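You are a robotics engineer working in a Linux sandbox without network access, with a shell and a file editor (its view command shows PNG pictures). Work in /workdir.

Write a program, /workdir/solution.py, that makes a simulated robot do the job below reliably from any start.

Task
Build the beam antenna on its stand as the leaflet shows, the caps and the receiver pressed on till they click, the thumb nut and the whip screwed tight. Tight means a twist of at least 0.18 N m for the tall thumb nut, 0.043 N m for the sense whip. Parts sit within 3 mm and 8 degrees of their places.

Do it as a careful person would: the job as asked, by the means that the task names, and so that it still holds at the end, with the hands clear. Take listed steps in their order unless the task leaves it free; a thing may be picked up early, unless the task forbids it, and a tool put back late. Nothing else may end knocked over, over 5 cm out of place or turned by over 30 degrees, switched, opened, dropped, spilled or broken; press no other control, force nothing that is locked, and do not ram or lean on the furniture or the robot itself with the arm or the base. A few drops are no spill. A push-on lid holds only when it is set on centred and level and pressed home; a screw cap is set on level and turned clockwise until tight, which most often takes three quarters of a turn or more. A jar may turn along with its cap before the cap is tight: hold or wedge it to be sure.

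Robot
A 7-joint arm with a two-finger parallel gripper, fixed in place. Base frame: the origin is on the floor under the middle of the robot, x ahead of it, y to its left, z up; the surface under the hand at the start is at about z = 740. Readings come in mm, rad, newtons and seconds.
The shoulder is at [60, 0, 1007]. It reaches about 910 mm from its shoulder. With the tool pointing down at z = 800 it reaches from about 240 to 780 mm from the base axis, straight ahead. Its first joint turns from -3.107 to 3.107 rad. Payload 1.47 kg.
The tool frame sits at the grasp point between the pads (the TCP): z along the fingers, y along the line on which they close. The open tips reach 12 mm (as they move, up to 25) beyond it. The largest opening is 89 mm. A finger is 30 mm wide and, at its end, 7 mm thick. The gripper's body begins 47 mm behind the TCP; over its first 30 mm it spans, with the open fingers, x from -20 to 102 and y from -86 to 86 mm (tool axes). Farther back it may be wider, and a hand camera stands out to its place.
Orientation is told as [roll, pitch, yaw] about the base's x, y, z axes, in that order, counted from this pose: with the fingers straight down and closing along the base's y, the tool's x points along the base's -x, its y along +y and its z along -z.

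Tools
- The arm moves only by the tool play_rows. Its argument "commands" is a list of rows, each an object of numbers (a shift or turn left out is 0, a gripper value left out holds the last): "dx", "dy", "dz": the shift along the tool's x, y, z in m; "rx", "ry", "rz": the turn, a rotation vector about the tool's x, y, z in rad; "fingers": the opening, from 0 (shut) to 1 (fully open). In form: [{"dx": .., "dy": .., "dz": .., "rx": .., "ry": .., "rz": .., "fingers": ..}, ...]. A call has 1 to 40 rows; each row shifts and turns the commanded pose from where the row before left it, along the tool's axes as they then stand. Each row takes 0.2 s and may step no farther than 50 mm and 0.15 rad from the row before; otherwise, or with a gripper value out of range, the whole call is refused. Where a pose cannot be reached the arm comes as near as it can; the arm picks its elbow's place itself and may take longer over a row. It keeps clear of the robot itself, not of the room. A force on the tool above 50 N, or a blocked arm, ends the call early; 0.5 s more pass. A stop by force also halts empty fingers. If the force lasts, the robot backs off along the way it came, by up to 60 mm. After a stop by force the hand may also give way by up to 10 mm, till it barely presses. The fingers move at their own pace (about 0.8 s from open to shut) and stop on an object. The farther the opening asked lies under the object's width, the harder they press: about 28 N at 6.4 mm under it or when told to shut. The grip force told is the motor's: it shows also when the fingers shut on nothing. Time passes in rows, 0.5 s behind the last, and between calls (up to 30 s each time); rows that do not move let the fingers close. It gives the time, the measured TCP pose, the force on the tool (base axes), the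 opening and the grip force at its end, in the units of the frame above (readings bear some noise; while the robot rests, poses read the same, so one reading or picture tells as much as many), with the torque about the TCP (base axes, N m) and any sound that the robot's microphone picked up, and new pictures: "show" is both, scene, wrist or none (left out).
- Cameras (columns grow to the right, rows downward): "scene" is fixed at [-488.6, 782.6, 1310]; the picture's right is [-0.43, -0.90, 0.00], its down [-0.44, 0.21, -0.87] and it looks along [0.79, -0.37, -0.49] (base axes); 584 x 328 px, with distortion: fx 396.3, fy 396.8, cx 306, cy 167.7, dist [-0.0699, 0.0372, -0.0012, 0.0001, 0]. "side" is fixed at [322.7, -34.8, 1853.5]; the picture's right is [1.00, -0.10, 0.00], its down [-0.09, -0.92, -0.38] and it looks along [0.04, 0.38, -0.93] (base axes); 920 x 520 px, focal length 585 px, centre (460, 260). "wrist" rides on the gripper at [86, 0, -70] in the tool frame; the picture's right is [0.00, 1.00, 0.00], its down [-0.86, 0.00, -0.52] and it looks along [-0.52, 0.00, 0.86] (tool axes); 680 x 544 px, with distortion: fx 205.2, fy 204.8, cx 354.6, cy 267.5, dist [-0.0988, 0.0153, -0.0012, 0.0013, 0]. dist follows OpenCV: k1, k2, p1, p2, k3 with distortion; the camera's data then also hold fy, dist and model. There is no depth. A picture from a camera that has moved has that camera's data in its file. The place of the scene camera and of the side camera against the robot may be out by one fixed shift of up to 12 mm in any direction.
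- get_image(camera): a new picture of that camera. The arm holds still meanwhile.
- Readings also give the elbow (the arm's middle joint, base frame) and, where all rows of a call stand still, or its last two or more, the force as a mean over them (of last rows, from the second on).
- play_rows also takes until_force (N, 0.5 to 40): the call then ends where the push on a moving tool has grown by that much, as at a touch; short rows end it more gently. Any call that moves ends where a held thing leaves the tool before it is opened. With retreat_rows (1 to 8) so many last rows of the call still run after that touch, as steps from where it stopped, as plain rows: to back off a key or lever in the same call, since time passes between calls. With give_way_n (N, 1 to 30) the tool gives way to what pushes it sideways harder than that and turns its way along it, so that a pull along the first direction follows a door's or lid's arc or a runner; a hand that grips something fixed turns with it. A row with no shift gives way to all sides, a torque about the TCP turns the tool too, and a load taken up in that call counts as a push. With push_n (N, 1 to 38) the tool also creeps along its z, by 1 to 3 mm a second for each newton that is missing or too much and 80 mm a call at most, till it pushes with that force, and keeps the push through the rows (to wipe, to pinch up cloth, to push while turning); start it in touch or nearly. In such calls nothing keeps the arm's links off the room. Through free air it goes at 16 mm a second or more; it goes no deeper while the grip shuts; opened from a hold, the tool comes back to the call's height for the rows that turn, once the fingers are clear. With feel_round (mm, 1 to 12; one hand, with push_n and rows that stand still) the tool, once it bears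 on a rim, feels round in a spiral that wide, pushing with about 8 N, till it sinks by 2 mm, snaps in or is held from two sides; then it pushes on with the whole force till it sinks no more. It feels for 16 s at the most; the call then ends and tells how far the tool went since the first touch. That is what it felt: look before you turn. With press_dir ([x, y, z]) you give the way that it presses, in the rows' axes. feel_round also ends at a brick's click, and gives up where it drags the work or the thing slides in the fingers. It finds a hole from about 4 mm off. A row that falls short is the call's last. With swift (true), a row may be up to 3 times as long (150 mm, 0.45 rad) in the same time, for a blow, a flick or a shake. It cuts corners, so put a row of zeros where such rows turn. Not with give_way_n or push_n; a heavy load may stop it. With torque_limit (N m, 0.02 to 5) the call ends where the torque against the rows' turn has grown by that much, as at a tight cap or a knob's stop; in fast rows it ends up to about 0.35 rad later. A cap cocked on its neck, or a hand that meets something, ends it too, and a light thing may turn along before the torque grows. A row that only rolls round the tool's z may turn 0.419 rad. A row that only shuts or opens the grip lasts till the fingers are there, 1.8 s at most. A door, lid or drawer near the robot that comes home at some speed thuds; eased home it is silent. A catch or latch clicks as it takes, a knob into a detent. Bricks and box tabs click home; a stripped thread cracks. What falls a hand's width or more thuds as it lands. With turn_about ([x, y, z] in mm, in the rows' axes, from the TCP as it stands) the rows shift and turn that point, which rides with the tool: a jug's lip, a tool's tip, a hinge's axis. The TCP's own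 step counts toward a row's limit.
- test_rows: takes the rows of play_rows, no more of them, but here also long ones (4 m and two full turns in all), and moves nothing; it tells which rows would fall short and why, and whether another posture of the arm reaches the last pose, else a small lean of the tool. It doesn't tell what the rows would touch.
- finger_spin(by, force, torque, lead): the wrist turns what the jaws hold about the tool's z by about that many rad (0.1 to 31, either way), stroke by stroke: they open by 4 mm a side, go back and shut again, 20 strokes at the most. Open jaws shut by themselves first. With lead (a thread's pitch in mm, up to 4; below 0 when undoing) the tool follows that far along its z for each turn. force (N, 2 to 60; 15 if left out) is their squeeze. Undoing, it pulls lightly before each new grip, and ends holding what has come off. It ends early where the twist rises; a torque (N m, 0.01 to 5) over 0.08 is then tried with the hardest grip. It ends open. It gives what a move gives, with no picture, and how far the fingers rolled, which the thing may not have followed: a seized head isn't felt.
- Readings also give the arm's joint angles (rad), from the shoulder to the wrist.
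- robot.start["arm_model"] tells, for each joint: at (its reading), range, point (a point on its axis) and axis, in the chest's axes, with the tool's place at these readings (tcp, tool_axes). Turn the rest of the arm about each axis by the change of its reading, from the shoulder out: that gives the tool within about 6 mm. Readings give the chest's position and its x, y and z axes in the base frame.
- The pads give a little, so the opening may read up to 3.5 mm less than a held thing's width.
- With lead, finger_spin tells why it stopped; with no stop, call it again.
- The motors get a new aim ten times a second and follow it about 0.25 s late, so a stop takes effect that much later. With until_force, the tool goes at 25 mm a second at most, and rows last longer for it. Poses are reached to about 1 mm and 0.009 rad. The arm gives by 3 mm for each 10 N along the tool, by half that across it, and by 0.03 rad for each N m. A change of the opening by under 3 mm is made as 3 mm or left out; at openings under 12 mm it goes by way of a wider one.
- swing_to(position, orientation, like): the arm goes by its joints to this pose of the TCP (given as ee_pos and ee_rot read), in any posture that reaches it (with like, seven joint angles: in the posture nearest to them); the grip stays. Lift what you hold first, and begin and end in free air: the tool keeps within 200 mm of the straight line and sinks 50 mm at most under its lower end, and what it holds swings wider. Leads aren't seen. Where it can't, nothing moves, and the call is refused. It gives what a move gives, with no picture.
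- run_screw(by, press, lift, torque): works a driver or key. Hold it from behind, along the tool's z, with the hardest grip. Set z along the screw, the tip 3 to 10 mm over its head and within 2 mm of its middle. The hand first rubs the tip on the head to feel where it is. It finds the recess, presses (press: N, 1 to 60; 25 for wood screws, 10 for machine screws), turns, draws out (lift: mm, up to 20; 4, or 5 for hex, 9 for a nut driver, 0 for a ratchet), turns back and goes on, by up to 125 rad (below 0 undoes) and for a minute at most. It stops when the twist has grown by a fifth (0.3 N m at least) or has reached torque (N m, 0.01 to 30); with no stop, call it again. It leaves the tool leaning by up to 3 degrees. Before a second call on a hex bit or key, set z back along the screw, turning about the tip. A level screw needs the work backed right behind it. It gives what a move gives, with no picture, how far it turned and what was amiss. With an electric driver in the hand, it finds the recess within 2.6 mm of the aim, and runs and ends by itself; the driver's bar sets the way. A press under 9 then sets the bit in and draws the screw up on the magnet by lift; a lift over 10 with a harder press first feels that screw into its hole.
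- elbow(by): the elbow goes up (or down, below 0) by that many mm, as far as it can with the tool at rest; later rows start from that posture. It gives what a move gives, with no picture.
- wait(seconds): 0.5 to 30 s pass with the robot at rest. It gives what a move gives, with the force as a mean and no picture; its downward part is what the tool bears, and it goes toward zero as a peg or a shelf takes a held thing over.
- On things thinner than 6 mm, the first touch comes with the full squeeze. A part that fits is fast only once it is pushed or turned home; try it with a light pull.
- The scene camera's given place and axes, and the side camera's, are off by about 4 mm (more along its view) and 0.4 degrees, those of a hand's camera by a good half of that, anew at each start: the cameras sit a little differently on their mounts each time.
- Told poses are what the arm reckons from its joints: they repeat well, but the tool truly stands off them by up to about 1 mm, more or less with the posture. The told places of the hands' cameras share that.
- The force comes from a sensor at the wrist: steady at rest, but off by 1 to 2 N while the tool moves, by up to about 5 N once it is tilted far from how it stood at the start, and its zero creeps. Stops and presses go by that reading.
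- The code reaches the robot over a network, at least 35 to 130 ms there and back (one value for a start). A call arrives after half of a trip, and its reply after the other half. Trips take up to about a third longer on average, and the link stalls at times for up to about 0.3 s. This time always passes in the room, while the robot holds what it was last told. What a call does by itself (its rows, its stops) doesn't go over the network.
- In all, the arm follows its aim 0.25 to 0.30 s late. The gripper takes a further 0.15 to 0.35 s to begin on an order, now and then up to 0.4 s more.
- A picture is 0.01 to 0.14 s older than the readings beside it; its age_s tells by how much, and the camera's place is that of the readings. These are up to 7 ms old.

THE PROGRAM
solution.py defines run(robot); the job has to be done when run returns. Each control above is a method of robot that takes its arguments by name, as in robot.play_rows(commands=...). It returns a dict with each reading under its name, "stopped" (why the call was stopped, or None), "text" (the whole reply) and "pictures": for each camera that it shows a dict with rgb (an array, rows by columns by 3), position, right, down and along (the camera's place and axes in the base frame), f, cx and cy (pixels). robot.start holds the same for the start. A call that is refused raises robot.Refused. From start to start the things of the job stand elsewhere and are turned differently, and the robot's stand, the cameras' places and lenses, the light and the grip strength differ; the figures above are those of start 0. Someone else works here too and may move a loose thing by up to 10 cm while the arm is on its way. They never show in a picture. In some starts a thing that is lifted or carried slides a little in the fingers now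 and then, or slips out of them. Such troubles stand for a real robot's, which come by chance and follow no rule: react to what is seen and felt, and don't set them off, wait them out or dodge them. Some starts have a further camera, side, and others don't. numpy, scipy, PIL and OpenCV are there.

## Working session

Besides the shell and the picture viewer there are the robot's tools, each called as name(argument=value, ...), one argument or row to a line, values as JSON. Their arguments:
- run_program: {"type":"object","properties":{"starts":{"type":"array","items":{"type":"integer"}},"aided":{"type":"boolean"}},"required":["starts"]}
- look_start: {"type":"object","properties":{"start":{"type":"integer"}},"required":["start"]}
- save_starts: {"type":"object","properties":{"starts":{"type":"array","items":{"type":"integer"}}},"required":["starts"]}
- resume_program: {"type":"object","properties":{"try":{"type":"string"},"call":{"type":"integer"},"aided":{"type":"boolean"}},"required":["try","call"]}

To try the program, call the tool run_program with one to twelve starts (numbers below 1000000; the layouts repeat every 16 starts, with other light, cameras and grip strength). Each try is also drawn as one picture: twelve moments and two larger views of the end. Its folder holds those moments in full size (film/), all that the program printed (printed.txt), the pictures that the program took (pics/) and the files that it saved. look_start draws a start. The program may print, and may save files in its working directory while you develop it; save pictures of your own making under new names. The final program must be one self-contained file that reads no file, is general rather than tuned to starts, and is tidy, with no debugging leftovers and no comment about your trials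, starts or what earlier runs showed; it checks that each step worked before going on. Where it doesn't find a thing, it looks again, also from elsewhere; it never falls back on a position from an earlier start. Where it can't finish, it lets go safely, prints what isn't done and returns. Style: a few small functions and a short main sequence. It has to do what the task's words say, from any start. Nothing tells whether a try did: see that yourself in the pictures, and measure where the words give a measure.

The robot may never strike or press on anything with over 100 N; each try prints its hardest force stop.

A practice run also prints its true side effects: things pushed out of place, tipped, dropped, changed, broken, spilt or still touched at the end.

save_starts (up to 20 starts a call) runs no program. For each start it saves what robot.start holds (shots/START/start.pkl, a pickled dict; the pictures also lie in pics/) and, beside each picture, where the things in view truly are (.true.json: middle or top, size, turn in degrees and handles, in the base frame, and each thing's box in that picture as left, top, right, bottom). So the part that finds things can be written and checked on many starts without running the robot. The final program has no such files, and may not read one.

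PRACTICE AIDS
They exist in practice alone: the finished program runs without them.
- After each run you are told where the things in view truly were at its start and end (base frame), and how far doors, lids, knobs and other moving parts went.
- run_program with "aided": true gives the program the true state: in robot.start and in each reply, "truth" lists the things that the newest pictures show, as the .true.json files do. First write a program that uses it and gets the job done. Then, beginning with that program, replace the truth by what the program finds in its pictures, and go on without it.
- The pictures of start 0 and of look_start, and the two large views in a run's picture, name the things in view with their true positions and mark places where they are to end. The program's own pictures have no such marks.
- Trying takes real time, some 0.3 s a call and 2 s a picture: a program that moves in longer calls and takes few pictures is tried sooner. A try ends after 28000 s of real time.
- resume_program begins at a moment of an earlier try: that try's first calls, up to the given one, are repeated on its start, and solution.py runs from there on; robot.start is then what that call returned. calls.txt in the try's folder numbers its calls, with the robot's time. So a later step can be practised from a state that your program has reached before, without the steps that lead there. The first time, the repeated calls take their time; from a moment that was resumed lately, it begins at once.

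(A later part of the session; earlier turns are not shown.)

```bash
cd /workdir; cat src/3_*
```

```text
# ---------------------------------------------------------------- seeing

SEEN = 0.25                                 # the least match that counts as seeing a thing
VIVID = 2.5 * np.eye(3) - 0.5               # brings out hues, which shadows leave alone
LOOSE = (20, 20, 0.3, 0.003, 0.003, 1)      # how unsure the place and turn of a thing on the table are


class Camera:
    """What all pictures share: how far the camera sits off its told place, and the table's colour."""

    def __init__(self):
        self.offset, self.table = np.zeros(6), None

    def balance(self, views):
        """Takes the commonest colour in the middle of the arm's reach for the table's."""
        cells = grid((0, 0), 650, 10, TABLE).reshape(-1, 3)
        cells = cells[(abs(norm(cells[:, :2], axis=1) - 530) < 120) & (abs(bearing(cells.T) - 20) < 40)]
        pixels = [(view, view.project(cells)) for view in views]
        self.table = np.median(np.vstack([view.colours(uv[uv[:, 0] > 0, None])[:, 0] for view, uv in pixels
                                          if uv.max() > 0]), axis=0)
        for view in views:
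            view.balance()


class View:
    """A picture of the wrist camera."""

    def __init__(self, camera, reply):
        picture = reply['pictures']['wrist']
        self.camera, self.lens = camera, np.array(picture['dist'])
        axes = Rotation.from_matrix(np.c_[picture['right'], picture['down'], picture['along']]).as_matrix()
        self.told = pose(picture['position'], axes)
        self.focal, self.middle = np.array([picture['f'], picture['fy']]), np.array([picture['cx'], picture['cy']])
        self.opening = reply['opening']
        colours = [0.25 if self.opening > 60 else UNKNOWN] * 2 + [0.25] * 4 + [UNKNOWN] * 3     # the pads mirror near things
        solids = [Solid(b - 1.8 * Z, colour) for b, colour in zip(hand_boxes(self.opening), colours)]
        self.hand = Thing(Kind('hand', solids), tool_pose(reply))
        self.image = picture['rgb'].astype(np.float32)
        if camera.table is not None:
            self.balance()

    def balance(self):
        """Turns the colours into multiples of the table's, whatever the exposure."""
        self.image /= self.camera.table
        small = cv2.resize(self.image, None, fx=1 / 8, fy=1 / 8, interpolation=cv2.INTER_AREA)
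        gain = small.mean(2)
        plain = (np.ptp(small, axis=2) < 0.04 * gain) & (abs(gain - 1) < 0.3)
        self.image /= np.median(gain[plain]) if plain.mean() > 0.05 else 1

    @property
    def T(self):
        return self.told @ pose(self.camera.offset[:3], Rotation.from_rotvec(self.camera.offset[3:]).as_matrix())

    def project(self, points):
        """Pixel places of points; those out of sight come out at -1."""
        c = apply(inv(self.T), points)
        x, y = (c[:, :2] / np.maximum(c[:, 2:], 1e-3)).T
        r, (k1, k2, p1, p2, k3) = x * x + y * y, self.lens
        g = 1 + r * (k1 + r * (k2 + r * k3))
        uv = np.c_[x * g + 2 * p1 * x * y + p2 * (r + 2 * x * x), y * g + p1 * (r + 2 * y * y) + 2 * p2 * x * y]
        uv = uv * self.focal + self.middle
        seen = (r < 3.6) & (uv > 6).all(1) & (uv < np.array(self.image.shape[1::-1]) * [1, 0.78] - 6).all(1)
        return np.where(seen[:, None], uv, -1)

    def colours(self, uv):
        uv = uv.astype(np.float32)
        return cv2.remap(self.image, uv[..., 0], uv[..., 1], cv2.INTER_CUBIC)

    def trace(self, points, things):
        """The colour expected in the direction of each point, and how far behind the point it lies."""
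        eye = self.T[:3, 3]
        distance = norm(points - eye, axis=1)
        rays = (points - eye) / distance[:, None]
        depth, colour = cast([*things, self.hand], eye, rays)
        hits = apply(inv(self.hand.T), eye + depth[:, None] * rays)
        colour[(abs(hits) < (16, self.opening / 2 + 0.5, 30)).all(1)] *= min(self.opening / 48, 1)    # the fingers' shade
        return colour, depth - distance


def edge_points(thing, view):
    """Points every few pixels along the edges of a thing that face the view: places, directions and weights."""
    eye = apply(inv(thing.T), view.T[:3, 3])
    edges, faces = np.vstack([s.edges for s in thing.solids]), np.vstack([s.faces for s in thing.solids])
    facing = np.einsum('ijk,ik->ij', faces, eye - edges[:, 0]) > 0
    sharp = (faces[:, 0] * faces[:, 1]).sum(1) < 0.8
    edges = edges[(facing[:, 0] != facing[:, 1]) | (facing[:, 0] & sharp)]
    along, sight = edges[:, 1] - edges[:, 0], edges.mean(1) - eye
    length = norm(np.cross(along, sight), axis=1) / (sight ** 2).sum(1) * view.focal[0] / 2.5
    counts = np.clip(length.round(), 1, 80).astype(int)
    share, i = np.concatenate([(np.arange(n) + 0.5) / n for n in counts]), np.repeat(np.arange(len(edges)), counts)
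    return apply(thing.T, edges[i, 0] + share[:, None] * along[i]), along[i] @ thing.T[:3, :3].T, (length / counts)[i]


class Outline:
    """The edge points of a thing that a view should show, with the colours on their two sides."""

    def __init__(self, thing, view, others, focus=None):
        points, along, weight = edge_points(thing, view)
        sight = points - view.T[:3, 3]
        across = np.cross(sight, along)
        across *= (norm(sight, axis=1) / view.focal[0] / (norm(across, axis=1) + 1e-9))[:, None]
        keep = (view.project(points + 2 * across)[:, 0] > 0) & (view.project(points - 2 * across)[:, 0] > 0)
        keep &= (weight > 0.05) & (focus is None or norm(points - focus, axis=1) < 90)
        points, along, across, weight = points[keep], along[keep], across[keep], weight[keep]
        colours, behind = view.trace(np.vstack([points, points - across, points + across]), [thing, *others])
        shade = 1 - 0.35 * np.exp(-abs(behind) / 50) * (colours == 1).all(1)
        sides = (colours * shade[:, None]).reshape(3, -1, 3)[1:] @ VIVID
        keep = (behind[:len(points)] > -0.5) & (norm(sides[1] - sides[0], axis=1) > 0.15)
        self.view, self.points, self.sides, self.weight = view, points[keep], sides[:, keep], weight[keep]
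        self.outward = np.round(np.clip(np.diff(behind.reshape(3, -1)[1:, keep], axis=0)[0] / 6, -1, 1))
        self.uv = view.project(self.points)
        slopes = np.dstack([view.project(self.points + 0.01 * axis) - self.uv for axis in (X, Y, Z)]) / 0.01
        normal = np.einsum('ijk,ik->ij', slopes, along[keep])[:, ::-1] * [1, -1]
        self.normal = normal / (norm(normal, axis=1) * np.sign(np.einsum('ij,ijk,ik->i', normal, slopes, across[keep])))[:, None]
        self.slope = np.einsum('ij,ijk->ik', self.normal, slopes)

    def profiles(self, steps):
        return self.view.colours(self.uv[:, None] + np.asarray(steps)[:, None] * self.normal[:, None]) @ VIVID

    def misses(self, reach):
        """How many pixels off each point the real edge lies, and how much that finding is worth."""
        steps = np.arange(-reach - 1.5, reach + 1.6, 0.5)
        change = self.sides[1] - self.sides[0]
        level = np.einsum('ijk,ik->ij', self.profiles(steps), change / norm(change, axis=1)[:, None])
        rise, steps = level[:, 4:] - level[:, :-4], steps[2:-2]
        k = (rise * (1 - 0.4 * (steps / (reach + 0.5)) ** 2))[:, 1:-1].argmax(1) + 1
        a, b, c = (rise[np.arange(len(k)), k + j] for j in (-1, 0, 1))
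        miss = steps[k] + 0.25 * np.clip((a - c) / np.minimum(a - 2 * b + c, -1e-6), -2, 2)
        return miss, self.weight * np.clip(b / 0.3, 0, 1) * (b > 0.12 * norm(change, axis=1)) / (1 + (4 * miss / reach) ** 2)

    def agreement(self):
        """How well the colours beside each point match those expected, from about 0 to 1."""
        real = self.profiles((-1.3, 1.3)).swapaxes(0, 1)
        a, b = real[1] - real[0], self.sides[1] - self.sides[0]
        alike = np.exp(-((real.mean(0) - self.sides.mean(0)) ** 2).sum(1) / 0.5)
        return alike * 2 * (a * b).sum(1) / (a * a + b * b).sum(1)


def outlines(thing, views, others, focus=None):
    others = [other for other in others if other is not thing]
    found = [Outline(thing, view, others, focus) for view in views]
    return [outline for outline in found if len(outline.points) > 4]


def best_views(thing, views, others):
    """The few views that show the most of a thing."""
    shown = sorted(outlines(thing, views, others), key=lambda outline: -outline.weight.sum())
    return [outline.view for outline in shown[:3] if outline.weight.sum() > 0.5 * shown[0].weight.sum()]


def equations(outline, centre, reach):
    """Normal equations for a small motion of the thing about centre, and for one of the camera on its mount.

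    They allow for the thing being a little larger or smaller than its model, and for blur swelling its outline.
    """
    miss, weight = outline.misses(reach)
    eye, g = outline.view.T, outline.slope
    spread = outline.points - outline.points.mean(0)
    J = np.c_[g, np.cross(outline.points - centre, g),
              -g @ eye[:3, :3], -np.cross(outline.points - eye[:3, 3], g) @ eye[:3, :3],
              miss, 0.3 * (spread * g).sum(1) / spread.std(), 0.5 * outline.outward]
    H = J.T @ (J * weight[:, None]) / 0.5
    H = H[:13, :13] - H[:13, 13:] @ inv(H[13:, 13:] + np.eye(2)) @ H[13:, :13]
    return H[:12, :12], H[:12, 12]


def nudge(thing, step, centre):
    thing.T = pose(centre + step[:3], Rotation.from_rotvec(step[3:]).as_matrix()) @ pose(-centre) @ thing.T


def match(thing, views, others, focus=None):
    """How well the views show the thing where it is thought to be, from about 0 to 1."""
    shown = outlines(thing, views, others, focus)
    return sum(o.agreement() @ o.weight for o in shown) / (sum(o.weight.sum() for o in shown) + 2)


def fit(thing, views, others, doubt=LOOSE, axes=np.eye(3), reaches=(6, 3, 2, 2), focus=None):
    """Moves the thing till its edges lie on those in the views; doubt is told along the given axes."""
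    frame = np.kron(np.eye(2), axes)
    prior, moved = frame @ np.diag(np.array(doubt) ** -2.0) @ frame.T, np.zeros(6)
    for reach in reaches:
        centre = thing.middle() if focus is None else focus
        H, g = prior, -prior @ moved
        for outline in outlines(thing, views, others, focus):
            a, b = equations(outline, centre, reach)
            H, g = H + a[:6, :6], g + b[:6]
        step = np.linalg.solve(H, g)
        nudge(thing, step, centre)
        moved += step
    return match(thing, views, others, focus)


def search(thing, views, others):
    """Fits a thing on the table from several starts around its pose, as its shadow may catch a single fit."""
    best = fit(thing, views, others, reaches=(10, 6, 3, 2))
    for angle, spin in zip(range(0, 1620, 135), (0, 0.25, -0.25) * 4):
        if best < 0.65:
            trial = Thing(thing.kind, thing.T)
            nudge(trial, np.r_[5 * turn(Z, angle)[:3, 0], spin * min(25 / thing.radius, 1) * Z], thing.middle())
            rating = fit(trial, views, others, reaches=(10, 6, 3, 2))
            if rating > best:
                best, thing.T = rating, trial.T
    return best


def support(thing, views, others):
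    """Like match, but summed up: each edge that the views bear out adds to it, and each other one takes from it."""
    return sum((o.agreement() - SEEN) @ o.weight for o in outlines(thing, views, others))


def settle(part, views, others, margin=0):
    """Turns a part that has the same outline both ways round, if its marks in the views speak for that."""
    if part.kind.twin is not None:
        twin, others = Thing(part.kind, part.T @ part.kind.twin), [other for other in others if other is not part]
        if support(twin, views, others) > support(part, views, others) + margin:
            part.T = twin.T


def grain(views, T):
    """How clearly the views show lines along the x axis of a pose, close around its origin."""
    cells = apply(T, grid((0, 0), 22, 0.5, 0))
    patches = [view.colours(view.project(cells.reshape(-1, 3)).reshape(*cells.shape[:2], 2)) for view in views]
    return (np.diff(np.median(np.mean(patches, axis=3), axis=2)) ** 2).sum()


def calibrate(views, things=(), reaches=(3, 2, 2, 2)):
    """Finds how the camera sits on its mount: from the fingers, and from things that several views show."""
    camera, n = views[0].camera, 6 * len(things)
    prior = np.r_[np.tile(LOOSE, len(things)), 4, 4, 4, 0.004, 0.004, 0.004] ** -2.0
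    moved = np.r_[np.zeros(n), camera.offset]
    for reach in reaches:
        H, g = np.diag(prior), -prior * moved
        for view in views:
            a, b = equations(Outline(view.hand, view, []), view.hand.T[:3, 3], reach)
            H[n:, n:] += a[6:, 6:] / len(views)
            g[n:] += b[6:] / len(views)
        for k, thing in enumerate(things):
            i = np.r_[6 * k:6 * k + 6, n:n + 6]
            for outline in outlines(thing, [view for view in views if apart(view.T, thing.T) < 500], things):
                a, b = equations(outline, thing.T[:3, 3], reach)
                H[np.ix_(i, i)] += a
                g[i] += b
        step = np.linalg.solve(H, g)
        moved += step
        camera.offset = moved[n:].copy()
        for k, thing in enumerate(things):
            nudge(thing, step[6 * k:6 * k + 6], thing.T[:3, 3].copy())


def likeness(picture, colour):
    """How like a colour each pixel is, from 0 to 1."""
    grey, hue = picture.mean(-1), colour - colour.mean()
    tint = picture - grey[..., None]
    if norm(hue) < 0.1:
        return np.clip(1.5 * (grey - 1) / (colour.mean() - 1) - 0.4, 0, 1) * np.exp(-(norm(tint, axis=-1) / 0.2) ** 2)
    share = tint @ hue / norm(hue)
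    return np.clip(1.5 * share / norm(hue), 0, 1) * np.exp(40 * (share / (norm(tint, axis=-1) + 1e-6) - 1))


def tinted(views, colour, place, known):
    """The points in the space around a place that show a colour in most views, where no known thing accounts for it."""
    points = np.vstack([grid(place, 330, 3, TABLE + z).reshape(-1, 3) for z in range(3, 130, 3)])
    hits, misses = np.zeros((2, len(points)), int)
    for view in views:
        u, v = view.project(points).round().astype(int).T
        like = (likeness(view.image, colour)[v, u] > 0.3) & (u > 0)
        expected = view.trace(points[like], known)[0]
        hits[like] += (likeness(expected, colour) < 0.02) & (expected.min(1) < 1.2)
        misses += ~like & (u > 0)
        keep = misses <= len(views) / 3
        points, hits, misses = points[keep], hits[keep], misses[keep]
    return points[hits > 2 * misses + 2]


def fullest_line(points, length):
    """The middle and direction of the straight stretch of about a given length that holds the most of the points."""
    lines = [(norm(np.cross(points - a, b - a), axis=1) < 10 * norm(b - a)) & (norm(points - (a + b) / 2, axis=1) < 0.8 * length)
             for a, b in combinations(points[::len(points) // 30 + 1], 2)]
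    points = points[max(lines, key=np.sum)]
    along, middle = cv2.fitLine(np.float32(points), cv2.DIST_L2, 0, 0, 0).reshape(2, 3)
    return middle + along * np.percentile((points - middle) @ along, (1, 99)).mean(), along


def propped(kind, views, place, known):
    """A long part fitted in space around a place, however it lies on or leans against other things."""
    size, centre = np.ptp(Thing(kind, None).corners, axis=0), kind.solids[0].centre
    points = tinted(views, kind.solids[0].colour, place, known) if size.max() > 100 else []
    if len(points) < 50:
        return []
    (middle, line), axis = fullest_line(points, size.max()), np.eye(3)[size.argmax()]
    frames = [Rotation.align_vectors([way, Z], [axis, Z], [1e3, 1])[0].as_matrix() for way in (line, -line)[:kind.turns]]
    parts = [Thing(kind, pose(middle + slide * line, axes) @ turn(axis, roll) @ pose(-centre)) for axes in frames
             for roll in range(-30, 180 * kind.turns - 30, 30) for slide in np.linspace(-1, 1, 7) * size.max() / 8]
    parts = [part for part in parts if apply(part.T, part.corners)[:, 2].min() > TABLE - 12]
    views = best_views(Thing(kind, pose(middle, frames[0])), views, known)
    for part in parts:
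        fit(part, views, known, (10, 10, 10, 0.3, 0.3, 0.3), reaches=(10, 6, 3, 2))
    return sorted(parts, key=lambda part: -support(part, views, known))[:1]


def template(thing, radius):
    """A thing's main colour from above, and a kernel that rewards it where it should be and faults it just around."""
    height, colours = from_above([thing], grid((0, 0), radius + 15, 3, TABLE))
    low, shown = height < TABLE + 65, sorted(colours[height > TABLE], key=sum)
    main = shown[int(0.55 * len(shown))]
    body = np.uint8(low & (likeness(colours, main) > 0.5))
    gap = cv2.distanceTransform(1 - body, cv2.DIST_L2, 3)
    rim = low & (gap > np.where(height > TABLE, 0, 1.5)) & (gap < 4.5)
    return main, np.float32(body / body.sum() - rim / rim.sum())


class Map:
    """The views put together into one picture of the table from above, with the known things left out."""

    def __init__(self, views, centre, half, known):
        self.views, self.known, self.cells = views, list(known), grid(centre, half, 3, TABLE + 11)
        points, size, total, weights = self.cells.reshape(-1, 3), self.cells.shape[:2], 1e-3, 1e-3
        for view in views:
            uv, expected = view.project(points), np.ones(points.shape)
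            seen = uv[:, 0] > 0
            expected[seen], behind = view.trace(points[seen], known)
            seen[seen] = behind > 0
            colours, expected = view.colours(uv.reshape(*size, 2)), expected.reshape(*size, 3)
            colours[(expected != 1).any(2) & (norm(colours - expected, axis=2) < 0.25)] = 1
            inside = np.clip(cv2.distanceTransform(np.uint8(seen.reshape(size)), cv2.DIST_L2, 3) / 8, 0, 1) ** 4
            weight = (inside * (400 / norm(self.cells - view.T[:3, 3], axis=2)) ** 5)[..., None]
            total, weights = total + weight * colours, weights + weight
        self.picture = total / weights
        bare = (np.ptp(self.picture, axis=2) < 0.06) & (abs(self.picture.mean(2) - 1) < 0.2) & (weights[..., 0] > 0.01)
        self.on_table = cv2.blur(np.float32(bare), (61, 61)) > 0.2
        self.well_inside = self.cells[cv2.erode(np.uint8(bare), np.ones((31, 31))) > 0]

    def guesses(self, kind, rest, count):
        """The likeliest places for a kind in one way of lying, each with its poses that look alike from above."""
        corners = apply(rest, Thing(kind, rest).corners)
        low = corners[corners[:, 2] < 65, :2]
        centred, radius = shift(*-(low.min(0) + low.max(0)) / 2, TABLE) @ rest, norm(np.ptp(low, axis=0)) / 2
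        angles = np.linspace(0, 180, int(radius / 2.5) + 1, endpoint=False)
        colours, kernels = zip(*[template(Thing(kind, turn(Z, a) @ centred), radius) for a in angles])
        like = likeness(self.picture, colours[0]).astype(np.float32)
        scores = [cv2.filter2D(like, -1, kernel) for kernel in kernels]
        angle, score = angles[np.argmax(scores, axis=0)], np.max(scores, axis=0) * self.on_table
        for _ in range(count):
            v, u = np.unravel_index(score.argmax(), score.shape)
            if score[v, u] > 0.15:
                support = from_above(self.known, self.cells[None, None, v, u])[0].item() - TABLE
                place = shift(*self.cells[v, u, :2], support if support < 17 else 0)
                yield score[v, u], [place @ turn(Z, angle[v, u] + 360 * k / kind.turns) @ shift(slide) @ centred
                                    for k in range(kind.turns) for slide in kind.slides]
            cv2.circle(score, (int(u), int(v)), int(np.clip(radius / 4, 6, 15)), 0, -1)

    def candidates(self, kind, ways, count):
        """Things of a kind fitted at the likeliest places, each with a rating. From afar a cap is taken to stand."""
        for way, rest in enumerate(ways):
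            for score, poses in self.guesses(kind, rest, count):
                things = [Thing(kind, T) for T in poses]
                views = best_views(things[0], self.views, self.known)
                matches = [fit(thing, views, self.known, reaches=(10, 6, 3, 2)) for thing in things]
                yield max(matches) * min(score / 0.5, 1) * (0.65 if kind is CAP and way else 1), things[np.argmax(matches)]

    def find(self, kinds):
        """One thing for each entry of the list, as far as the views bear them out."""
        rated = [entry for kind in dict.fromkeys(kinds) for entry in self.candidates(kind, kind.rests, kinds.count(kind) + 2)]
        wanted, found = list(kinds), []
        for rating, thing in sorted(rated, key=lambda entry: -entry[0]):
            if rating > SEEN and thing.kind in wanted and not any(other.overlaps(thing) for other in self.known + found):
                settle(thing, best_views(thing, self.views, self.known), self.known)
                wanted.remove(thing.kind)
                found.append(thing)
        return found
```

```bash
cd /workdir; python3 dev/summ.py 041 2>&1 | cut -c1-260 | head -150
```

```text
041_start20 restaged 8 snapN  ['thud@141'] tq 2 retries {'blue@232': 2} carr:0.21(cap@77) inseA:0.50(stand@216) inspA:0.50(stand@232) insp:0.61(boom@204)
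041_start21 restaged 12 snapN  ['thud@45'] tq 2 retries {} carr:0.21(cap@156) inseA:0.51(stand@301) inspA:0.47(stand@317) insp:0.62(boom@210)
041_start25 restaged 9 snapN - ['refused@194', 'thud@481', 'thud@529'] tq 2 retries {'orange@317': 2, 'purple@408': 2, 'cap@569': 9} carr:0.11(boom@199) inseA:0.46(stand@386) inspA:0.52(stand@247) insp:0.57(boom@219)
041_start28 restaged 13 snapN 8,9,10,9,8 ['thud@162', 'thud@505', 'thud@560', 'thud@601'] tq 2 retries {'orange@442': 2, 'green@477': 2} carr:0.10(cap@95) inseA:0.47(stand@472) inspA:0.55(stand@381) insp:0.33(cap@672)
041_start32 restaged 14 snapN  ['thud@46', 'thud@314'] tq 2 retries {} carr:0.12(cap@209) inseA:0.52(stand@393) inspA:0.58(stand@409) insp:0.59(boom@263)
041_start33 restaged 7 snapN  ['thud@169'] tq 0 retries {} carr:0.09(thumb@32) inseA:0.72(stand@153) inspA:0.68(stand@158) insp:0.64(boom@158)
041_start34 restaged 15 snapN 9,9,9,9,6,9 ['thud@417', 'thud@543', 'snap55.7'] tq 4 retries {'green@510': 3, 'cap@604': 40} carr:0.01(cap@616) inseA:0.50(stand@1033) inspA:0.52(stand@1010) insp:0.33(cap@936)
041_start35 restaged 10 snapN 10,10,9,10 ['thud@419', 'thud@593'] tq 2 retries {} carr:0.14(cap@579) inseA:0.47(stand@333) inspA:0.51(stand@214) insp:0.32(cap@648)
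041_start38 restaged 19 snapN 10,10,9,10,10,9 ['thud@27', 'thud@223', 'thud@295', 'thud@584', 'thud@640', 'thud@966', 'snap55.8'] tq 4 retries {'blue@384': 4, 'red@407': 2, 'green@497': 4, 'receiver@1020': 4} carr:-0.17(purple@570) inseA:0.51(stand@368) inspA:
041_start39 restaged 10 snapN  ['thud@187', 'thud@268', 'thud@269'] tq 0 retries {} carr:0.25(cap@124) inseA:0.69(stand@252) inspA:0.60(stand@257) insp:0.63(boom@257)
041_start42 restaged 18 snapN 9,8,9,10 ['thud@587'] tq 2 retries {'purple@426': 3} carr:0.07(cap@112) inseA:0.44(stand@256) inspA:0.57(stand@856) insp:0.38(cap@798)
041_start47 restaged 9 snapN 8,8,9,9 ['thud@408'] tq 2 retries {'green@331': 2, 'purple@350': 2} carr:0.05(orange@292) inseA:0.49(stand@180) inspA:0.52(stand@196) insp:0.41(cap@507)
```

```bash
cd /workdir; cat dev/dbg.py; cat dev/stress.py; cat dev/lg.sh; cat dev/t_end.py
```

```text
# ---- development hooks
import pickle as _pk, time as _tm, sys as _sys, base64 as _b64, traceback as _tb
np.set_printoptions(precision=2,suppress=True,linewidth=200)
_S=dict(calls=0,job=None,looks=[],depth=0,t=0,marks=[],quiet=0); _log=open('log.txt','w'); RESUME=None; STOP_AFTER=None
KINDS={x.name:x for x in [ROBOT,STAND,BOOM,HOLDER,LEAFLET,*ELEMENTS,RECEIVER,CAP,NUT,WHIP]}
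def _l(*a): print(f"{_S['calls']:4d} {_S['t']:6.1f}",'  '*_S['depth'],*a,file=_log,flush=True)
def _p(T): return f"[{T[0,3]:.1f} {T[1,3]:.1f} {T[2,3]:.1f}] y{bearing(T[:,0]):.1f} t{np.degrees(np.arccos(np.clip(T[2,2],-1,1))):.1f}"
def _state(j): return dict(things=[(t.kind.name,t.T.copy()) for t in j.things],left=len(j.steps),antenna=j.antenna is not None,offset=j.arm.camera.offset.copy(),table=j.arm.camera.table,aim=j.arm.aim,rounds=j.rounds,surface=None if j.table is None else j.table[ConvexHull(j.table[:,:2]).vertices],held=j.things.index(j.held) if j.held in j.things else None,grip=j.plan.grip if j.plan else None)
_call=Arm.call
def _c(self,control,**a):
    _S['calls']+=1; before=self.reply
    try: _call(self,control,**a)
    finally:
        r=self.reply; _S['t']=r.get('time_s',0)
        ex=[x for x in r['text'].split('\n') if x.startswith(('stopped','heard','fingers rolled','strokes','fell','row')) or 'short' in x] if r is not before else ['REFUSED']
        what=control[:5]+(f" n{len(a['commands'])}" if 'commands' in a else '')+(f" F{a['until_force']}" if 'until_force' in a else '')+(' look' if 'show' in a else '')+(f" o{a['commands'][0]['fingers']*89:.0f}" if 'commands' in a and 'fingers' in a['commands'][0] else '')
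        _l('.',what,_p(self.T@DOWN),'F',np.array(r['force']),'o',r['opening'],r['finger_force'],*( [np.array(r['joint angles'])] if control=='swing_to' else []),*[e[:70] for e in ex])
Arm.call=_c
_look=Arm.look
def _k(self):
    v=_look(self); r=dict(self.reply); r['pictures']={'wrist':{k:x for k,x in r['pictures']['wrist'].items() if k!='rgb'}}
    v.index=len(_S['looks']); _S['looks'].append(dict(reply=r,call=_S['calls'],state=_state(_S['job']),fits=[],by=_sys._getframe(1).f_code.co_name)); _l('look',v.index); return v
Arm.look=_k
_fit=fit
def fit(thing,views,others,*a,**k):
    T=thing.T.copy(); r=_fit(thing,views,others,*a,**k); by=_sys._getframe(1).f_code.co_name
    if by not in ('search','candidates','<listcomp>','<lambda>'):
        d=(thing.T-T)[:3,3]; tr=''
        for t in _S['job'].arm.reply.get('truth',[]) if len(views)==1 else []:
            c=apply(thing.T,(thing.corners.min(0)+thing.corners.max(0))/2)
            if thing.kind.name.split()[0] in t['name'] and norm((c-t['centre'])[:2])<25 and thing.kind is not STAND: tr=f"TRUTH err {c-t['centre']} yaw {t['yaw']} tilt {t.get('tilt')}"
        _l('fit',by,thing.kind.name,f'{r:.2f}',_p(thing.T),'moved',d,f'turned {np.degrees(norm(twist(T,thing.T))):.1f}',tr)
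        if len(views)==1: _S['looks'][views[0].index]['fits'].append((thing.kind.name,T,thing.T.copy(),r))
    return r
_cands=Map.candidates
def _cd(self,kind,ways,count):
    out=list(_cands(self,kind,ways,count))
    _l('cands',kind.name,*[f'{r:.2f}:{_p(t.T)}' for r,t in sorted(out,key=lambda e:-e[0])[:count]]); return out
Map.candidates=_cd
def _wrap(name):
    f=globals()[name]
    def g(job,*a,**k):
        _S['job']=job; t=_tm.process_time()
        _l(name.upper(),*[x.kind.name+_p(x.T) for x in a if isinstance(x,Thing)],*([job.steps[0][0].name] if name=='mount_next' else []))
        if name in ('mount_next','lay_out'):
            _S['marks'].append((name,_S['calls'],_state(job)))
            if name=='mount_next' and STOP_AFTER is not None and 16-len(job.steps)>=STOP_AFTER: raise KeyboardInterrupt
        _S['depth']+=1
        try:
            r=f(job,*a,**k)
            if name=='grasp': _l('plan width',job.plan.width,'grip',_p(job.plan.grip@DOWN),'target',_p(job.plan.target))
            if name=='survey': _l('offset',job.arm.camera.offset*[1,1,1,100,100,100],'missing',[x.name for x in job.missing()]); [_l(x.kind.name,_p(x.T)) for x in job.things]
            return r
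        except Setback as e:
            if not hasattr(e,'seen'): e.seen=1; _l('SETBACK',e); e.args=(f"[call {_S['calls']} {name} step {16-len(job.steps)}] {e}"[:160],)
            raise
        finally: _S['depth']-=1
    globals()[name]=g
for _n in 'look_round look_closely review study study_stand survey locate grasp carry release draw_out restage make_ready lay_out insert press screw squeeze inspect mount_next let_go'.split(): _wrap(_n)
_init=Job.__init__
def _i(self,robot):
    _S['job']=self
    if RESUME:
        st=_pk.loads(_b64.b64decode(RESUME)); robot.start.update(st['start']); _S['calls']=st['calls']
    _init(self,robot); _S['start']={k:robot.start[k] for k in ('arm_model','chest position','chest axes')}
    if RESUME:
        self.things=[Thing(KINDS[n],T) for n,T in st['things']]; self.steps=list(STEPS[16-st['left']:]); self.rounds=st['rounds']; self.table=st['surface']
        self.antenna=[t for t in self.things if t.kind is STAND][0]; self.antenna.add([s.moved(seat) for k,seat in STEPS[:16-st['left']] for s in k.solids])
        self.arm.camera.offset,self.arm.camera.table,self.arm.aim=st['offset'],st['table'],st['aim']
        for n in ('survey',)+(('lay_out',) if st['name']!='lay_out' else ()):
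            def once(job,n=n,f=globals()[n]): globals()[n]=f
            globals()[n]=once
Job.__init__=_i
_run=run
def run(robot):
    t=_tm.time()
    try: _run(robot)
    except KeyboardInterrupt: pass
    except Exception: print(_tb.format_exc()[-900:]); _l(_tb.format_exc())
    finally:
        _pk.dump(dict(looks=_S['looks'],marks=_S['marks'],start=_S['start'],end=_state(_S['job'])),open('dbg.pkl','wb'))
        print(f"calls {_S['calls']} looks {len(_S['looks'])} sim {_S['t']:.0f}s real {_tm.time()-t:.0f}s cpu {_tm.process_time():.0f}s")
_search=search
def search(thing,views,others):
    T=thing.T.copy(); r=_search(thing,views,others)
    if r>0.2 or _sys._getframe(1).f_code.co_name=='locate':
        _l('search',thing.kind.name,f'{r:.2f}',_p(thing.T),'moved',(thing.T-T)[:3,3],*[f"TRUTH err {thing.middle()-t['centre']} yaw {t['yaw']}" for t in _S['job'].arm.reply.get('truth',[]) if thing.kind.name.split()[0] in t['name'] and norm((thing.middle()-t['centre'])[:2])<15])
        if len(views)==1: _S['looks'][views[0].index]['fits'].append((thing.kind.name,T,thing.T.copy(),r))
    return r
_propped=propped
def propped(kind,views,place,known):
    r=_propped(kind,views,place,known); _l('propped',kind.name,*[_p(t.T) for t in r]); return r
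# ---- practice only: lets go of parts on purpose (aided runs) to exercise the recovery
import random as _rd
_travel=Job.travel; _S['drops']=Counter(); _S['rs']=None
def _t(self,T):
    arm=self.arm
    if self.held and 'truth' in arm.robot.start and _sys._getframe(1).f_code.co_name=='carry':
        rs=_S['rs']=_S['rs'] or _rd.Random(int(arm.robot.start['pictures']['wrist']['rgb'].sum()))
        kind=self.held.kind; p=0.3 if _sys._getframe(2).f_code.co_name=='g' and _sys._getframe(3).f_code.co_name=='insert' else 0.03
        key=(len(self.steps),kind.name)
        if _S['drops'][key]<2 and sum(_S['drops'].values())<5 and rs.random()<p:
            _S['drops'][key]+=1; top=lifted(arm.aim,self.load())
            if rs.random()<0.15:
                h=rs.uniform(10,max(top[2,3]-arm.aim[2,3],20)); arm.move(shift(z=h)@arm.aim); how=f'lift {h:.0f}'
            else:
                arm.rise(self.load()); relief=Relief(self.besides(self.held)); end=arm.linkage.posture(T,relief,self.load(),spare=False)[1]
                qs=[np.array(arm.reply['joint angles'])]+arm.linkage.route(np.array(arm.reply['joint angles']),end,relief,self.load())
                f=rs.uniform(0.55,0.95)*(len(qs)-1); how=f'swing {f/(len(qs)-1):.2f}'
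                for q in qs[1:int(f)+1]+[qs[int(f)]+(f%1)*(qs[int(f)+1]-qs[int(f)])]: arm.swing(arm.linkage.place(q)[0],q)
            arm.open(self.plan.width+6); arm.call('wait',seconds=1.0)
            _S['fails']=0; raise Setback(f'STRESS drop {kind.name} {how}')
    _travel(self,T)
Job.travel=_t
_lg=let_go
def let_go(job):
    _S['fails']=_S.get('fails',0)+1 if _S.get('left')==len(job.steps) else 1; _S['left']=len(job.steps); _lg(job)
    if _S['fails']>3 and 'truth' in job.arm.robot.start: raise KeyboardInterrupt
#!/bin/bash
# dev/lg.sh RUN FROM TO : log lines of these calls, without the survey's detail
awk -v a=$2 -v b=$3 '$1>=a && $1<=b' /workdir/runs/$1*/log.txt | grep -v " cands \(stand\|leaf\|hold\|boom\|.* element\)\|fit study_stand\|fit over_seat\| look [0-9]*$\|MAKE_READY" | grep -v "^ *[0-9]* *[0-9.]*    [a-z][a-z ]* \[" | sed 's/^ *\([0-9]*\) *[0-9.]* */\1 /' | cut -c1-${4:-190}
# dev/t_end.py RUN:kindword ... : planner on the end state of a run (pose from /tmp/T<start>.pkl if there)
exec(open('/workdir/dev/t_drop.py').read().split('word,where,N')[0])
def tl(T): return np.degrees(np.arccos(min(1,-T[2,2])))
def restage(job,part,poses):
    plan=plan_move(job.arm,part,poses,Relief(job.besides(part))); out.append(f'R{tl(part.T@plan.grip):.0f}/{tl(plan.target@plan.grip):.0f}w{plan.width:.0f}g{plan.gap:.0f}z{plan.target[2,2]:.0f}'); part.T=plan.target
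def draw_out(job,part,plan): out.append(f'D{tl(part.T@plan.grip):.0f}w{plan.width:.0f}l{apart(part.T,plan.target):.0f}'); part.T=plan.target
def state(a):
    n,w=a.split(':'); R=Run(n); st=R.d['end']; job=Job(Fake(dict(R.d['start'],ee_pos=[450,0,950],ee_rot=[0,0,np.pi]))); f=f"/tmp/T{n.split('start')[1]}.pkl"
    job.things=[Thing(KINDS[k],T.copy()) for k,T in st['things']]; job.steps=list(STEPS[16-st['left']:]); job.table=st['surface']
    kind,seat=job.steps[0]
    if os.path.exists(f): job.things=[t for t in job.things if t.kind is not kind]+[Thing(kind,pickle.load(open(f,'rb')))]
    a=job.antenna=([t for t in job.things if t.kind is STAND] or [Thing(STAND,shift(448,363,TABLE)@turn(Z,-45))])[0]; a.add([s.moved(seat) for k,seat in STEPS[:16-st['left']] for s in k.solids])
    if a not in job.things: job.things.append(a)
    return job,next(p for p in job.turns() if p.kind is kind),seat
if sys.argv[0].endswith('t_end.py'):
  for a in sys.argv[1:]:
    job,part,seat=state(a); out=[]; t0=time.time(); res=make_ready(job,part,seat,job.besides(part))
    print('ok  ' if res else 'FAIL',a,*out,f'{time.time()-t0:.0f}s',flush=True)
```

```bash
cd /workdir; for s in 47 25 34 42; do echo == $s; cat runs/041_start$s/printed.txt | cut -c1-200; done; dev/lg.sh 041_start47 395 640 170 | grep -v " \. " | head -120
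```

```text
== 47
Starting the step anew: [call 241 carry step 4] STRESS drop orange element swing 0.92
Starting the step anew: [call 409 carry step 9] STRESS drop cap swing 0.70
Starting the step anew: [call 449 carry step 9] STRESS drop cap swing 0.81
Starting the step anew: [call 519 carry step 10] STRESS drop cap swing 0.82
Starting the step anew: [call 579 mount_next step 11] there is no way to take the cap
Starting the step anew: [call 610 mount_next step 11] there is no way to take the cap
Starting the step anew: [call 687 mount_next step 12] the cap is not to be seen
Starting the step anew: [call 717 mount_next step 12] the cap is not to be seen
Starting the step anew: [call 748 mount_next step 12] the cap is not to be seen
Starting the step anew: [call 778 mount_next step 12] the cap is not to be seen
calls 778 looks 188 sim 1861s real 4149s cpu 1436s
== 25
Starting the step anew: [call 142 carry step 0] STRESS drop boom swing 0.90
Starting the step anew: [call 256 carry step 2] stopped in row 5: the held thing left the tool; the commanded pose is now the measured one
Starting the step anew: [call 347 carry step 5] STRESS drop yellow element swing 0.63
Starting the step anew: [call 438 carry step 8] STRESS drop cap swing 0.92
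Starting the step anew: [call 480 carry step 8] stopped in row 5: the held thing left the tool; the commanded pose is now the measured one
Starting the step anew: [call 530 carry step 8] STRESS drop cap lift 85
Starting the step anew: [call 620 press step 8] the cap did not click
Starting the step anew: [call 674 grasp step 8] there is no way to take the cap
Starting the step anew: [call 694 grasp step 8] there is no way to take the cap
calls 694 looks 164 sim 1572s real 2756s cpu 504s
== 34
Starting the step anew: [call 170 carry step 2] STRESS drop blue element swing 0.69
Starting the step anew: [call 240 carry step 2] STRESS drop blue element swing 0.94
Starting the step anew: [call 272 mount_next step 2] the blue element is not to be seen
Starting the step anew: [call 366 carry step 3] STRESS drop red element swing 0.92
Starting the step anew: [call 418 carry step 3] STRESS drop red element swing 0.60
Starting the step anew: [call 544 carry step 7] STRESS drop purple element swing 0.70
Starting the step anew: [call 696 insert step 8] the cap does not go on
Starting the step anew: [call 770 grasp step 8] there is no way to take the cap
The antenna is built.
calls 1046 looks 201 sim 2071s real 3098s cpu 346s
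== 42
Starting the step anew: [call 170 grasp step 0] there is no way to take the whip
Starting the step anew: [call 337 carry step 5] STRESS drop yellow element swing 0.89
Starting the step anew: [call 459 carry step 8] STRESS drop cap swing 0.78
Starting the step anew: [call 517 carry step 8] STRESS drop cap swing 0.86
Starting the step anew: [call 588 carry step 9] STRESS drop cap swing 0.71
Starting the step anew: [call 638 carry step 9] STRESS drop cap lift 69
Starting the step anew: [call 700 grasp step 9] there is no way to take the cap
Starting the step anew: [call 856 mount_next step 12] the cap is not to be seen
Starting the step anew: [call 887 mount_next step 12] the cap is not to be seen
Starting the step anew: [call 918 mount_next step 12] the cap is not to be seen
Starting the step anew: [call 948 mount_next step 12] the cap is not to be seen
calls 948 looks 227 sim 1984s real 2836s cpu 349s
396 INSPECT cap[523.0 40.6 820.9] y-89.7 t0.0
397 fit inspect stand 0.64 [523.7 -109.0 740.9] y-89.7 t0.1 moved [ 0.02  0.39 -0.07] turned 0.0 
397 fit inspect cap 0.57 [523.1 40.7 820.0] y-89.7 t0.3 moved [-0.   -0.33 -0.81] turned 0.3 TRUTH err [ 0.14  0.68 -0.53] yaw 133.0 tilt 0
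397 MOUNT_NEXT cap
397 GRASP cap[389.8 89.7 739.9] y-145.1 t0.0
401 LOCATE cap[389.8 89.7 739.9] y-145.1 t0.0
402 search cap 0.65 [389.9 89.8 739.8] y-157.6 t0.0 moved [ 0.13  0.11 -0.02] TRUTH err [-0.12  0.84  0.29] yaw -2.0
405 plan width 16 grip [0.2 -0.0 29.5] y165.0 t0.0 target [523.3 -12.0 820.9] y-164.7 t0.1
405 INSERT
405 CARRY
409 SETBACK STRESS drop cap swing 0.70
409 LET_GO
409 RELEASE
411 SURVEY
411 LOOK_ROUND
423 LOOK_CLOSELY
430 REVIEW
430 fit refit holder 0.61 [553.0 246.0 738.7] y-89.8 t0.4 moved [ 0.36 -0.22 -0.15] turned 0.1 
430 fit refit cap 0.85 [469.7 188.6 739.7] y-116.9 t0.0 moved [-0.53  0.22 -0.16] turned 0.7 
430 fit refit cap 0.83 [390.9 274.7 739.7] y3.7 t0.0 moved [ 0.12  0.7  -0.08] turned 6.3 
430 fit refit cap 0.82 [672.8 302.9 739.5] y157.1 t0.0 moved [ 0.06 -0.06 -0.09] turned 7.7 
430 fit refit whip 0.78 [300.3 443.5 740.0] y-121.6 t0.0 moved [-0.11  0.35  0.05] turned 3.5 
430 fit refit cap 0.77 [293.6 201.3 740.0] y19.7 t0.0 moved [ 0.64  0.13 -0.  ] turned 1.0 TRUTH err [0.58 1.27 0.48] yaw 13.0 tilt 0
430 fit refit receiver 0.56 [656.0 162.9 755.5] y-179.9 t90.0 moved [ 0.28  0.35 -0.31] turned 0.9 
430 fit refit stand 0.64 [523.1 -109.6 740.5] y-89.8 t0.1 moved [-0.54 -0.54 -0.37] turned 0.0 
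430 cands cap 0.65:[486.3 26.5 739.9] y-154.1 t0.0 0.35:[483.3 19.5 748.0] y156.6 t90.0 0.06:[194.9 -539.6 740.0] y-105.1 t0.0
430 STUDY cap[486.3 26.5 739.9] y-154.1 t0.0
430 LOOK_CLOSELY
437 cands cap 0.59:[486.5 26.1 739.9] y-12.4 t0.0 0.33:[484.2 33.3 748.0] y14.4 t90.0
437 propped cap
437 search cap 0.71 [486.5 26.1 739.9] y-149.1 t0.0 moved [ 0.21 -0.35 -0.04] TRUTH err [-0.53  0.14  0.36] yaw -22.0
437 search cap 0.69 [486.5 26.1 739.9] y-26.2 t0.0 moved [-0.01  0.   -0.05] TRUTH err [-0.51  0.12  0.34] yaw -22.0
437 search cap 0.55 [485.3 33.6 748.0] y8.6 t90.0 moved [1.12 0.24 0.03] TRUTH err [-0.56  0.19  1.04] yaw -22.0
437 LAY_OUT
437 MOUNT_NEXT cap
437 GRASP cap[469.7 188.6 739.7] y-116.9 t0.0
441 LOCATE cap[469.7 188.6 739.7] y-116.9 t0.0
442 search cap 0.69 [470.4 187.7 739.7] y-119.3 t0.0 moved [ 0.61 -0.97 -0.  ] TRUTH err [ 0.35 -0.35  0.1 ] yaw 43.0
445 plan width 16 grip [0.0 -0.2 28.7] y105.0 t0.0 target [522.8 -12.5 820.5] y-104.8 t0.1
445 INSERT
445 CARRY
449 SETBACK STRESS drop cap swing 0.81
449 LET_GO
449 RELEASE
451 SURVEY
451 LOOK_ROUND
462 LOOK_CLOSELY
469 REVIEW
469 fit refit holder 0.65 [552.7 246.0 738.5] y-90.0 t0.6 moved [-0.3   0.01 -0.16] turned 0.2 
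469 fit refit cap 0.78 [390.9 274.0 739.6] y-4.6 t0.0 moved [ 0.04 -0.63 -0.07] turned 8.3 
469 fit refit cap 0.84 [673.2 303.0 739.4] y149.9 t0.0 moved [ 0.37  0.12 -0.08] turned 7.2 
469 fit refit whip 0.79 [300.1 443.6 740.0] y-115.9 t0.0 moved [-0.18  0.11  0.01] turned 5.7 
469 fit refit cap 0.83 [292.9 201.2 740.0] y20.6 t0.0 moved [-0.7  -0.09 -0.03] turned 1.0 
469 fit refit receiver 0.50 [656.1 162.9 755.4] y179.8 t90.0 moved [ 0.05  0.01 -0.09] turned 0.2 
469 fit refit stand 0.63 [523.2 -109.5 740.6] y-89.8 t0.1 moved [0.08 0.08 0.08] turned 0.0 
469 fit refit cap 0.55 [486.7 26.1 739.9] y-141.2 t0.0 moved [ 0.21 -0.07  0.04] turned 7.9 
469 cands cap 0.07:[232.8 -429.1 740.0] y4.2 t0.0 0.06:[205.4 -427.6 740.0] y2.1 t0.0 0.06:[226.1 -431.3 748.0] y116.1 t90.0
469 LOOK_ROUND
481 cands cap 0.09:[49.9 -482.7 740.0] y-95.9 t0.0 0.08:[132.9 -487.6 740.0] y91.4 t0.0 0.08:[41.9 -481.9 748.0] y84.2 t90.0
481 propped cap
481 LAY_OUT
481 MOUNT_NEXT cap
481 GRASP cap[292.9 201.2 740.0] y20.6 t0.0
484 LOCATE cap[292.9 201.2 740.0] y20.6 t0.0
485 search cap 0.74 [293.4 201.0 740.0] y38.4 t0.0 moved [ 0.51 -0.13 -0.  ] TRUTH err [0.39 1.05 0.45] yaw 13.0
488 plan width 16 grip [0.2 0.1 27.4] y30.0 t0.0 target [522.9 -12.5 820.6] y-29.8 t0.1
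488 INSERT
488 CARRY
492 fit carry cap 0.46 [522.6 -12.4 840.8] y-29.6 t0.3 moved [-0.27 -0.07  0.46] turned 0.0 TRUTH err [  5.67 -19.44  35.22] yaw -63.0 tilt 180
492 fit insert stand 0.60 [523.2 -109.5 740.6] y-89.7 t0.2 moved [ 0.05 -0.05 -0.02] turned 0.1 
494 PRESS
504 RELEASE
506 INSPECT cap[523.0 -12.5 820.6] y-89.7 t0.2
507 fit inspect stand 0.62 [523.2 -109.5 740.6] y-89.7 t0.1 moved [-0.05  0.01 -0.02] turned 0.1 
507 fit inspect cap 0.41 [522.8 -12.6 820.4] y-89.7 t0.5 moved [-0.   -0.04 -0.23] turned 0.4 TRUTH err [  5.81 -19.52  14.81] yaw -63.0 tilt 180
507 MOUNT_NEXT cap
507 GRASP cap[390.9 274.0 739.6] y-4.6 t0.0
511 LOCATE cap[390.9 274.0 739.6] y-4.6 t0.0
512 search cap 0.67 [391.4 273.5 739.6] y27.8 t0.0 moved [ 0.55 -0.52 -0.  ] TRUTH err [0.45 0.52 0.07] yaw 38.0
515 plan width 16 grip [-0.0 0.0 29.2] y-15.0 t0.0 target [523.1 -65.5 820.6] y15.3 t0.1
515 INSERT
515 CARRY
519 SETBACK STRESS drop cap swing 0.82
519 LET_GO
519 RELEASE
521 SURVEY
521 LOOK_ROUND
533 LOOK_CLOSELY
540 REVIEW
540 fit refit holder 0.70 [552.9 246.3 738.5] y-89.9 t0.7 moved [0.24 0.31 0.02] turned 0.2 
540 fit refit cap 0.84 [673.1 303.1 739.3] y151.0 t0.0 moved [-0.08  0.1  -0.11] turned 1.1 
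540 fit refit whip 0.84 [300.6 443.6 740.0] y-112.3 t0.0 moved [ 0.45 -0.06  0.01] turned 3.6 
540 fit refit receiver 0.57 [656.3 162.9 755.3] y179.5 t90.0 moved [ 0.22  0.02 -0.1 ] turned 0.3 
540 fit refit stand 0.60 [523.1 -109.6 740.7] y-89.7 t0.1 moved [-0.05 -0.06  0.1 ] turned 0.1 
540 fit refit cap 0.80 [486.9 25.9 739.9] y-160.4 t0.0 moved [ 0.26 -0.16  0.  ] turned 19.2 
540 cands cap 0.10:[224.7 -623.9 740.0] y74.0 t0.0 0.08:[228.7 -557.4 740.0] y169.5 t0.0 0.07:[202.0 -556.0 740.0] y87.7 t0.0 0.07:[217.7 -626.3 748.0] y88.6 t90.0
540 LOOK_ROUND
551 cands cap 0.07:[197.1 -499.1 748.0] y89.0 t90.0 0.07:[160.5 -512.3 740.0] y87.3 t0.0 0.07:[205.0 -472.3 740.0] y-101.3 t0.0 0.07:[205.0 -498.1 740.0] y-176.1 t0.0
551 propped cap
551 LAY_OUT
551 MOUNT_NEXT cap
551 GRASP cap[673.1 303.1 739.3] y151.0 t0.0
555 LOCATE cap[673.1 303.1 739.3] y151.0 t0.0
556 search cap 0.77 [673.6 302.8 739.3] y143.5 t0.0 moved [ 0.45 -0.32 -0.  ] TRUTH err [-0.41  0.8  -0.27] yaw -67.0
559 plan width 16 grip [0.0 -0.1 29.0] y-60.0 t0.0 target [523.0 -65.7 820.7] y60.3 t0.1
559 INSERT
559 CARRY
564 fit carry cap 0.44 [523.0 -65.4 842.2] y60.4 t0.0 moved [-0.35  0.41  0.76] turned 0.1 TRUTH err [-0.    0.59  0.69] yaw -151.0 tilt 0
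564 fit insert stand 0.51 [523.1 -109.7 740.9] y-89.6 t0.2 moved [-0.03 -0.14  0.18] turned 0.3 
566 PRESS
576 RELEASE
578 INSPECT cap[523.0 -65.4 820.7] y-89.6 t0.2
579 fit inspect stand 0.59 [523.2 -109.7 740.7] y-89.7 t0.1 moved [ 0.13  0.07 -0.13] turned 0.3 
579 fit inspect cap 0.46 [523.1 -65.7 819.8] y-89.7 t0.2 moved [ 0.03  0.01 -0.94] turned 0.3 TRUTH err [ 0.13  0.31 -0.74] yaw -151.0 tilt 0
579 MOUNT_NEXT cap
579 SETBACK there is no way to take the cap
579 LET_GO
580 SURVEY
580 LOOK_ROUND
592 LOOK_CLOSELY
```

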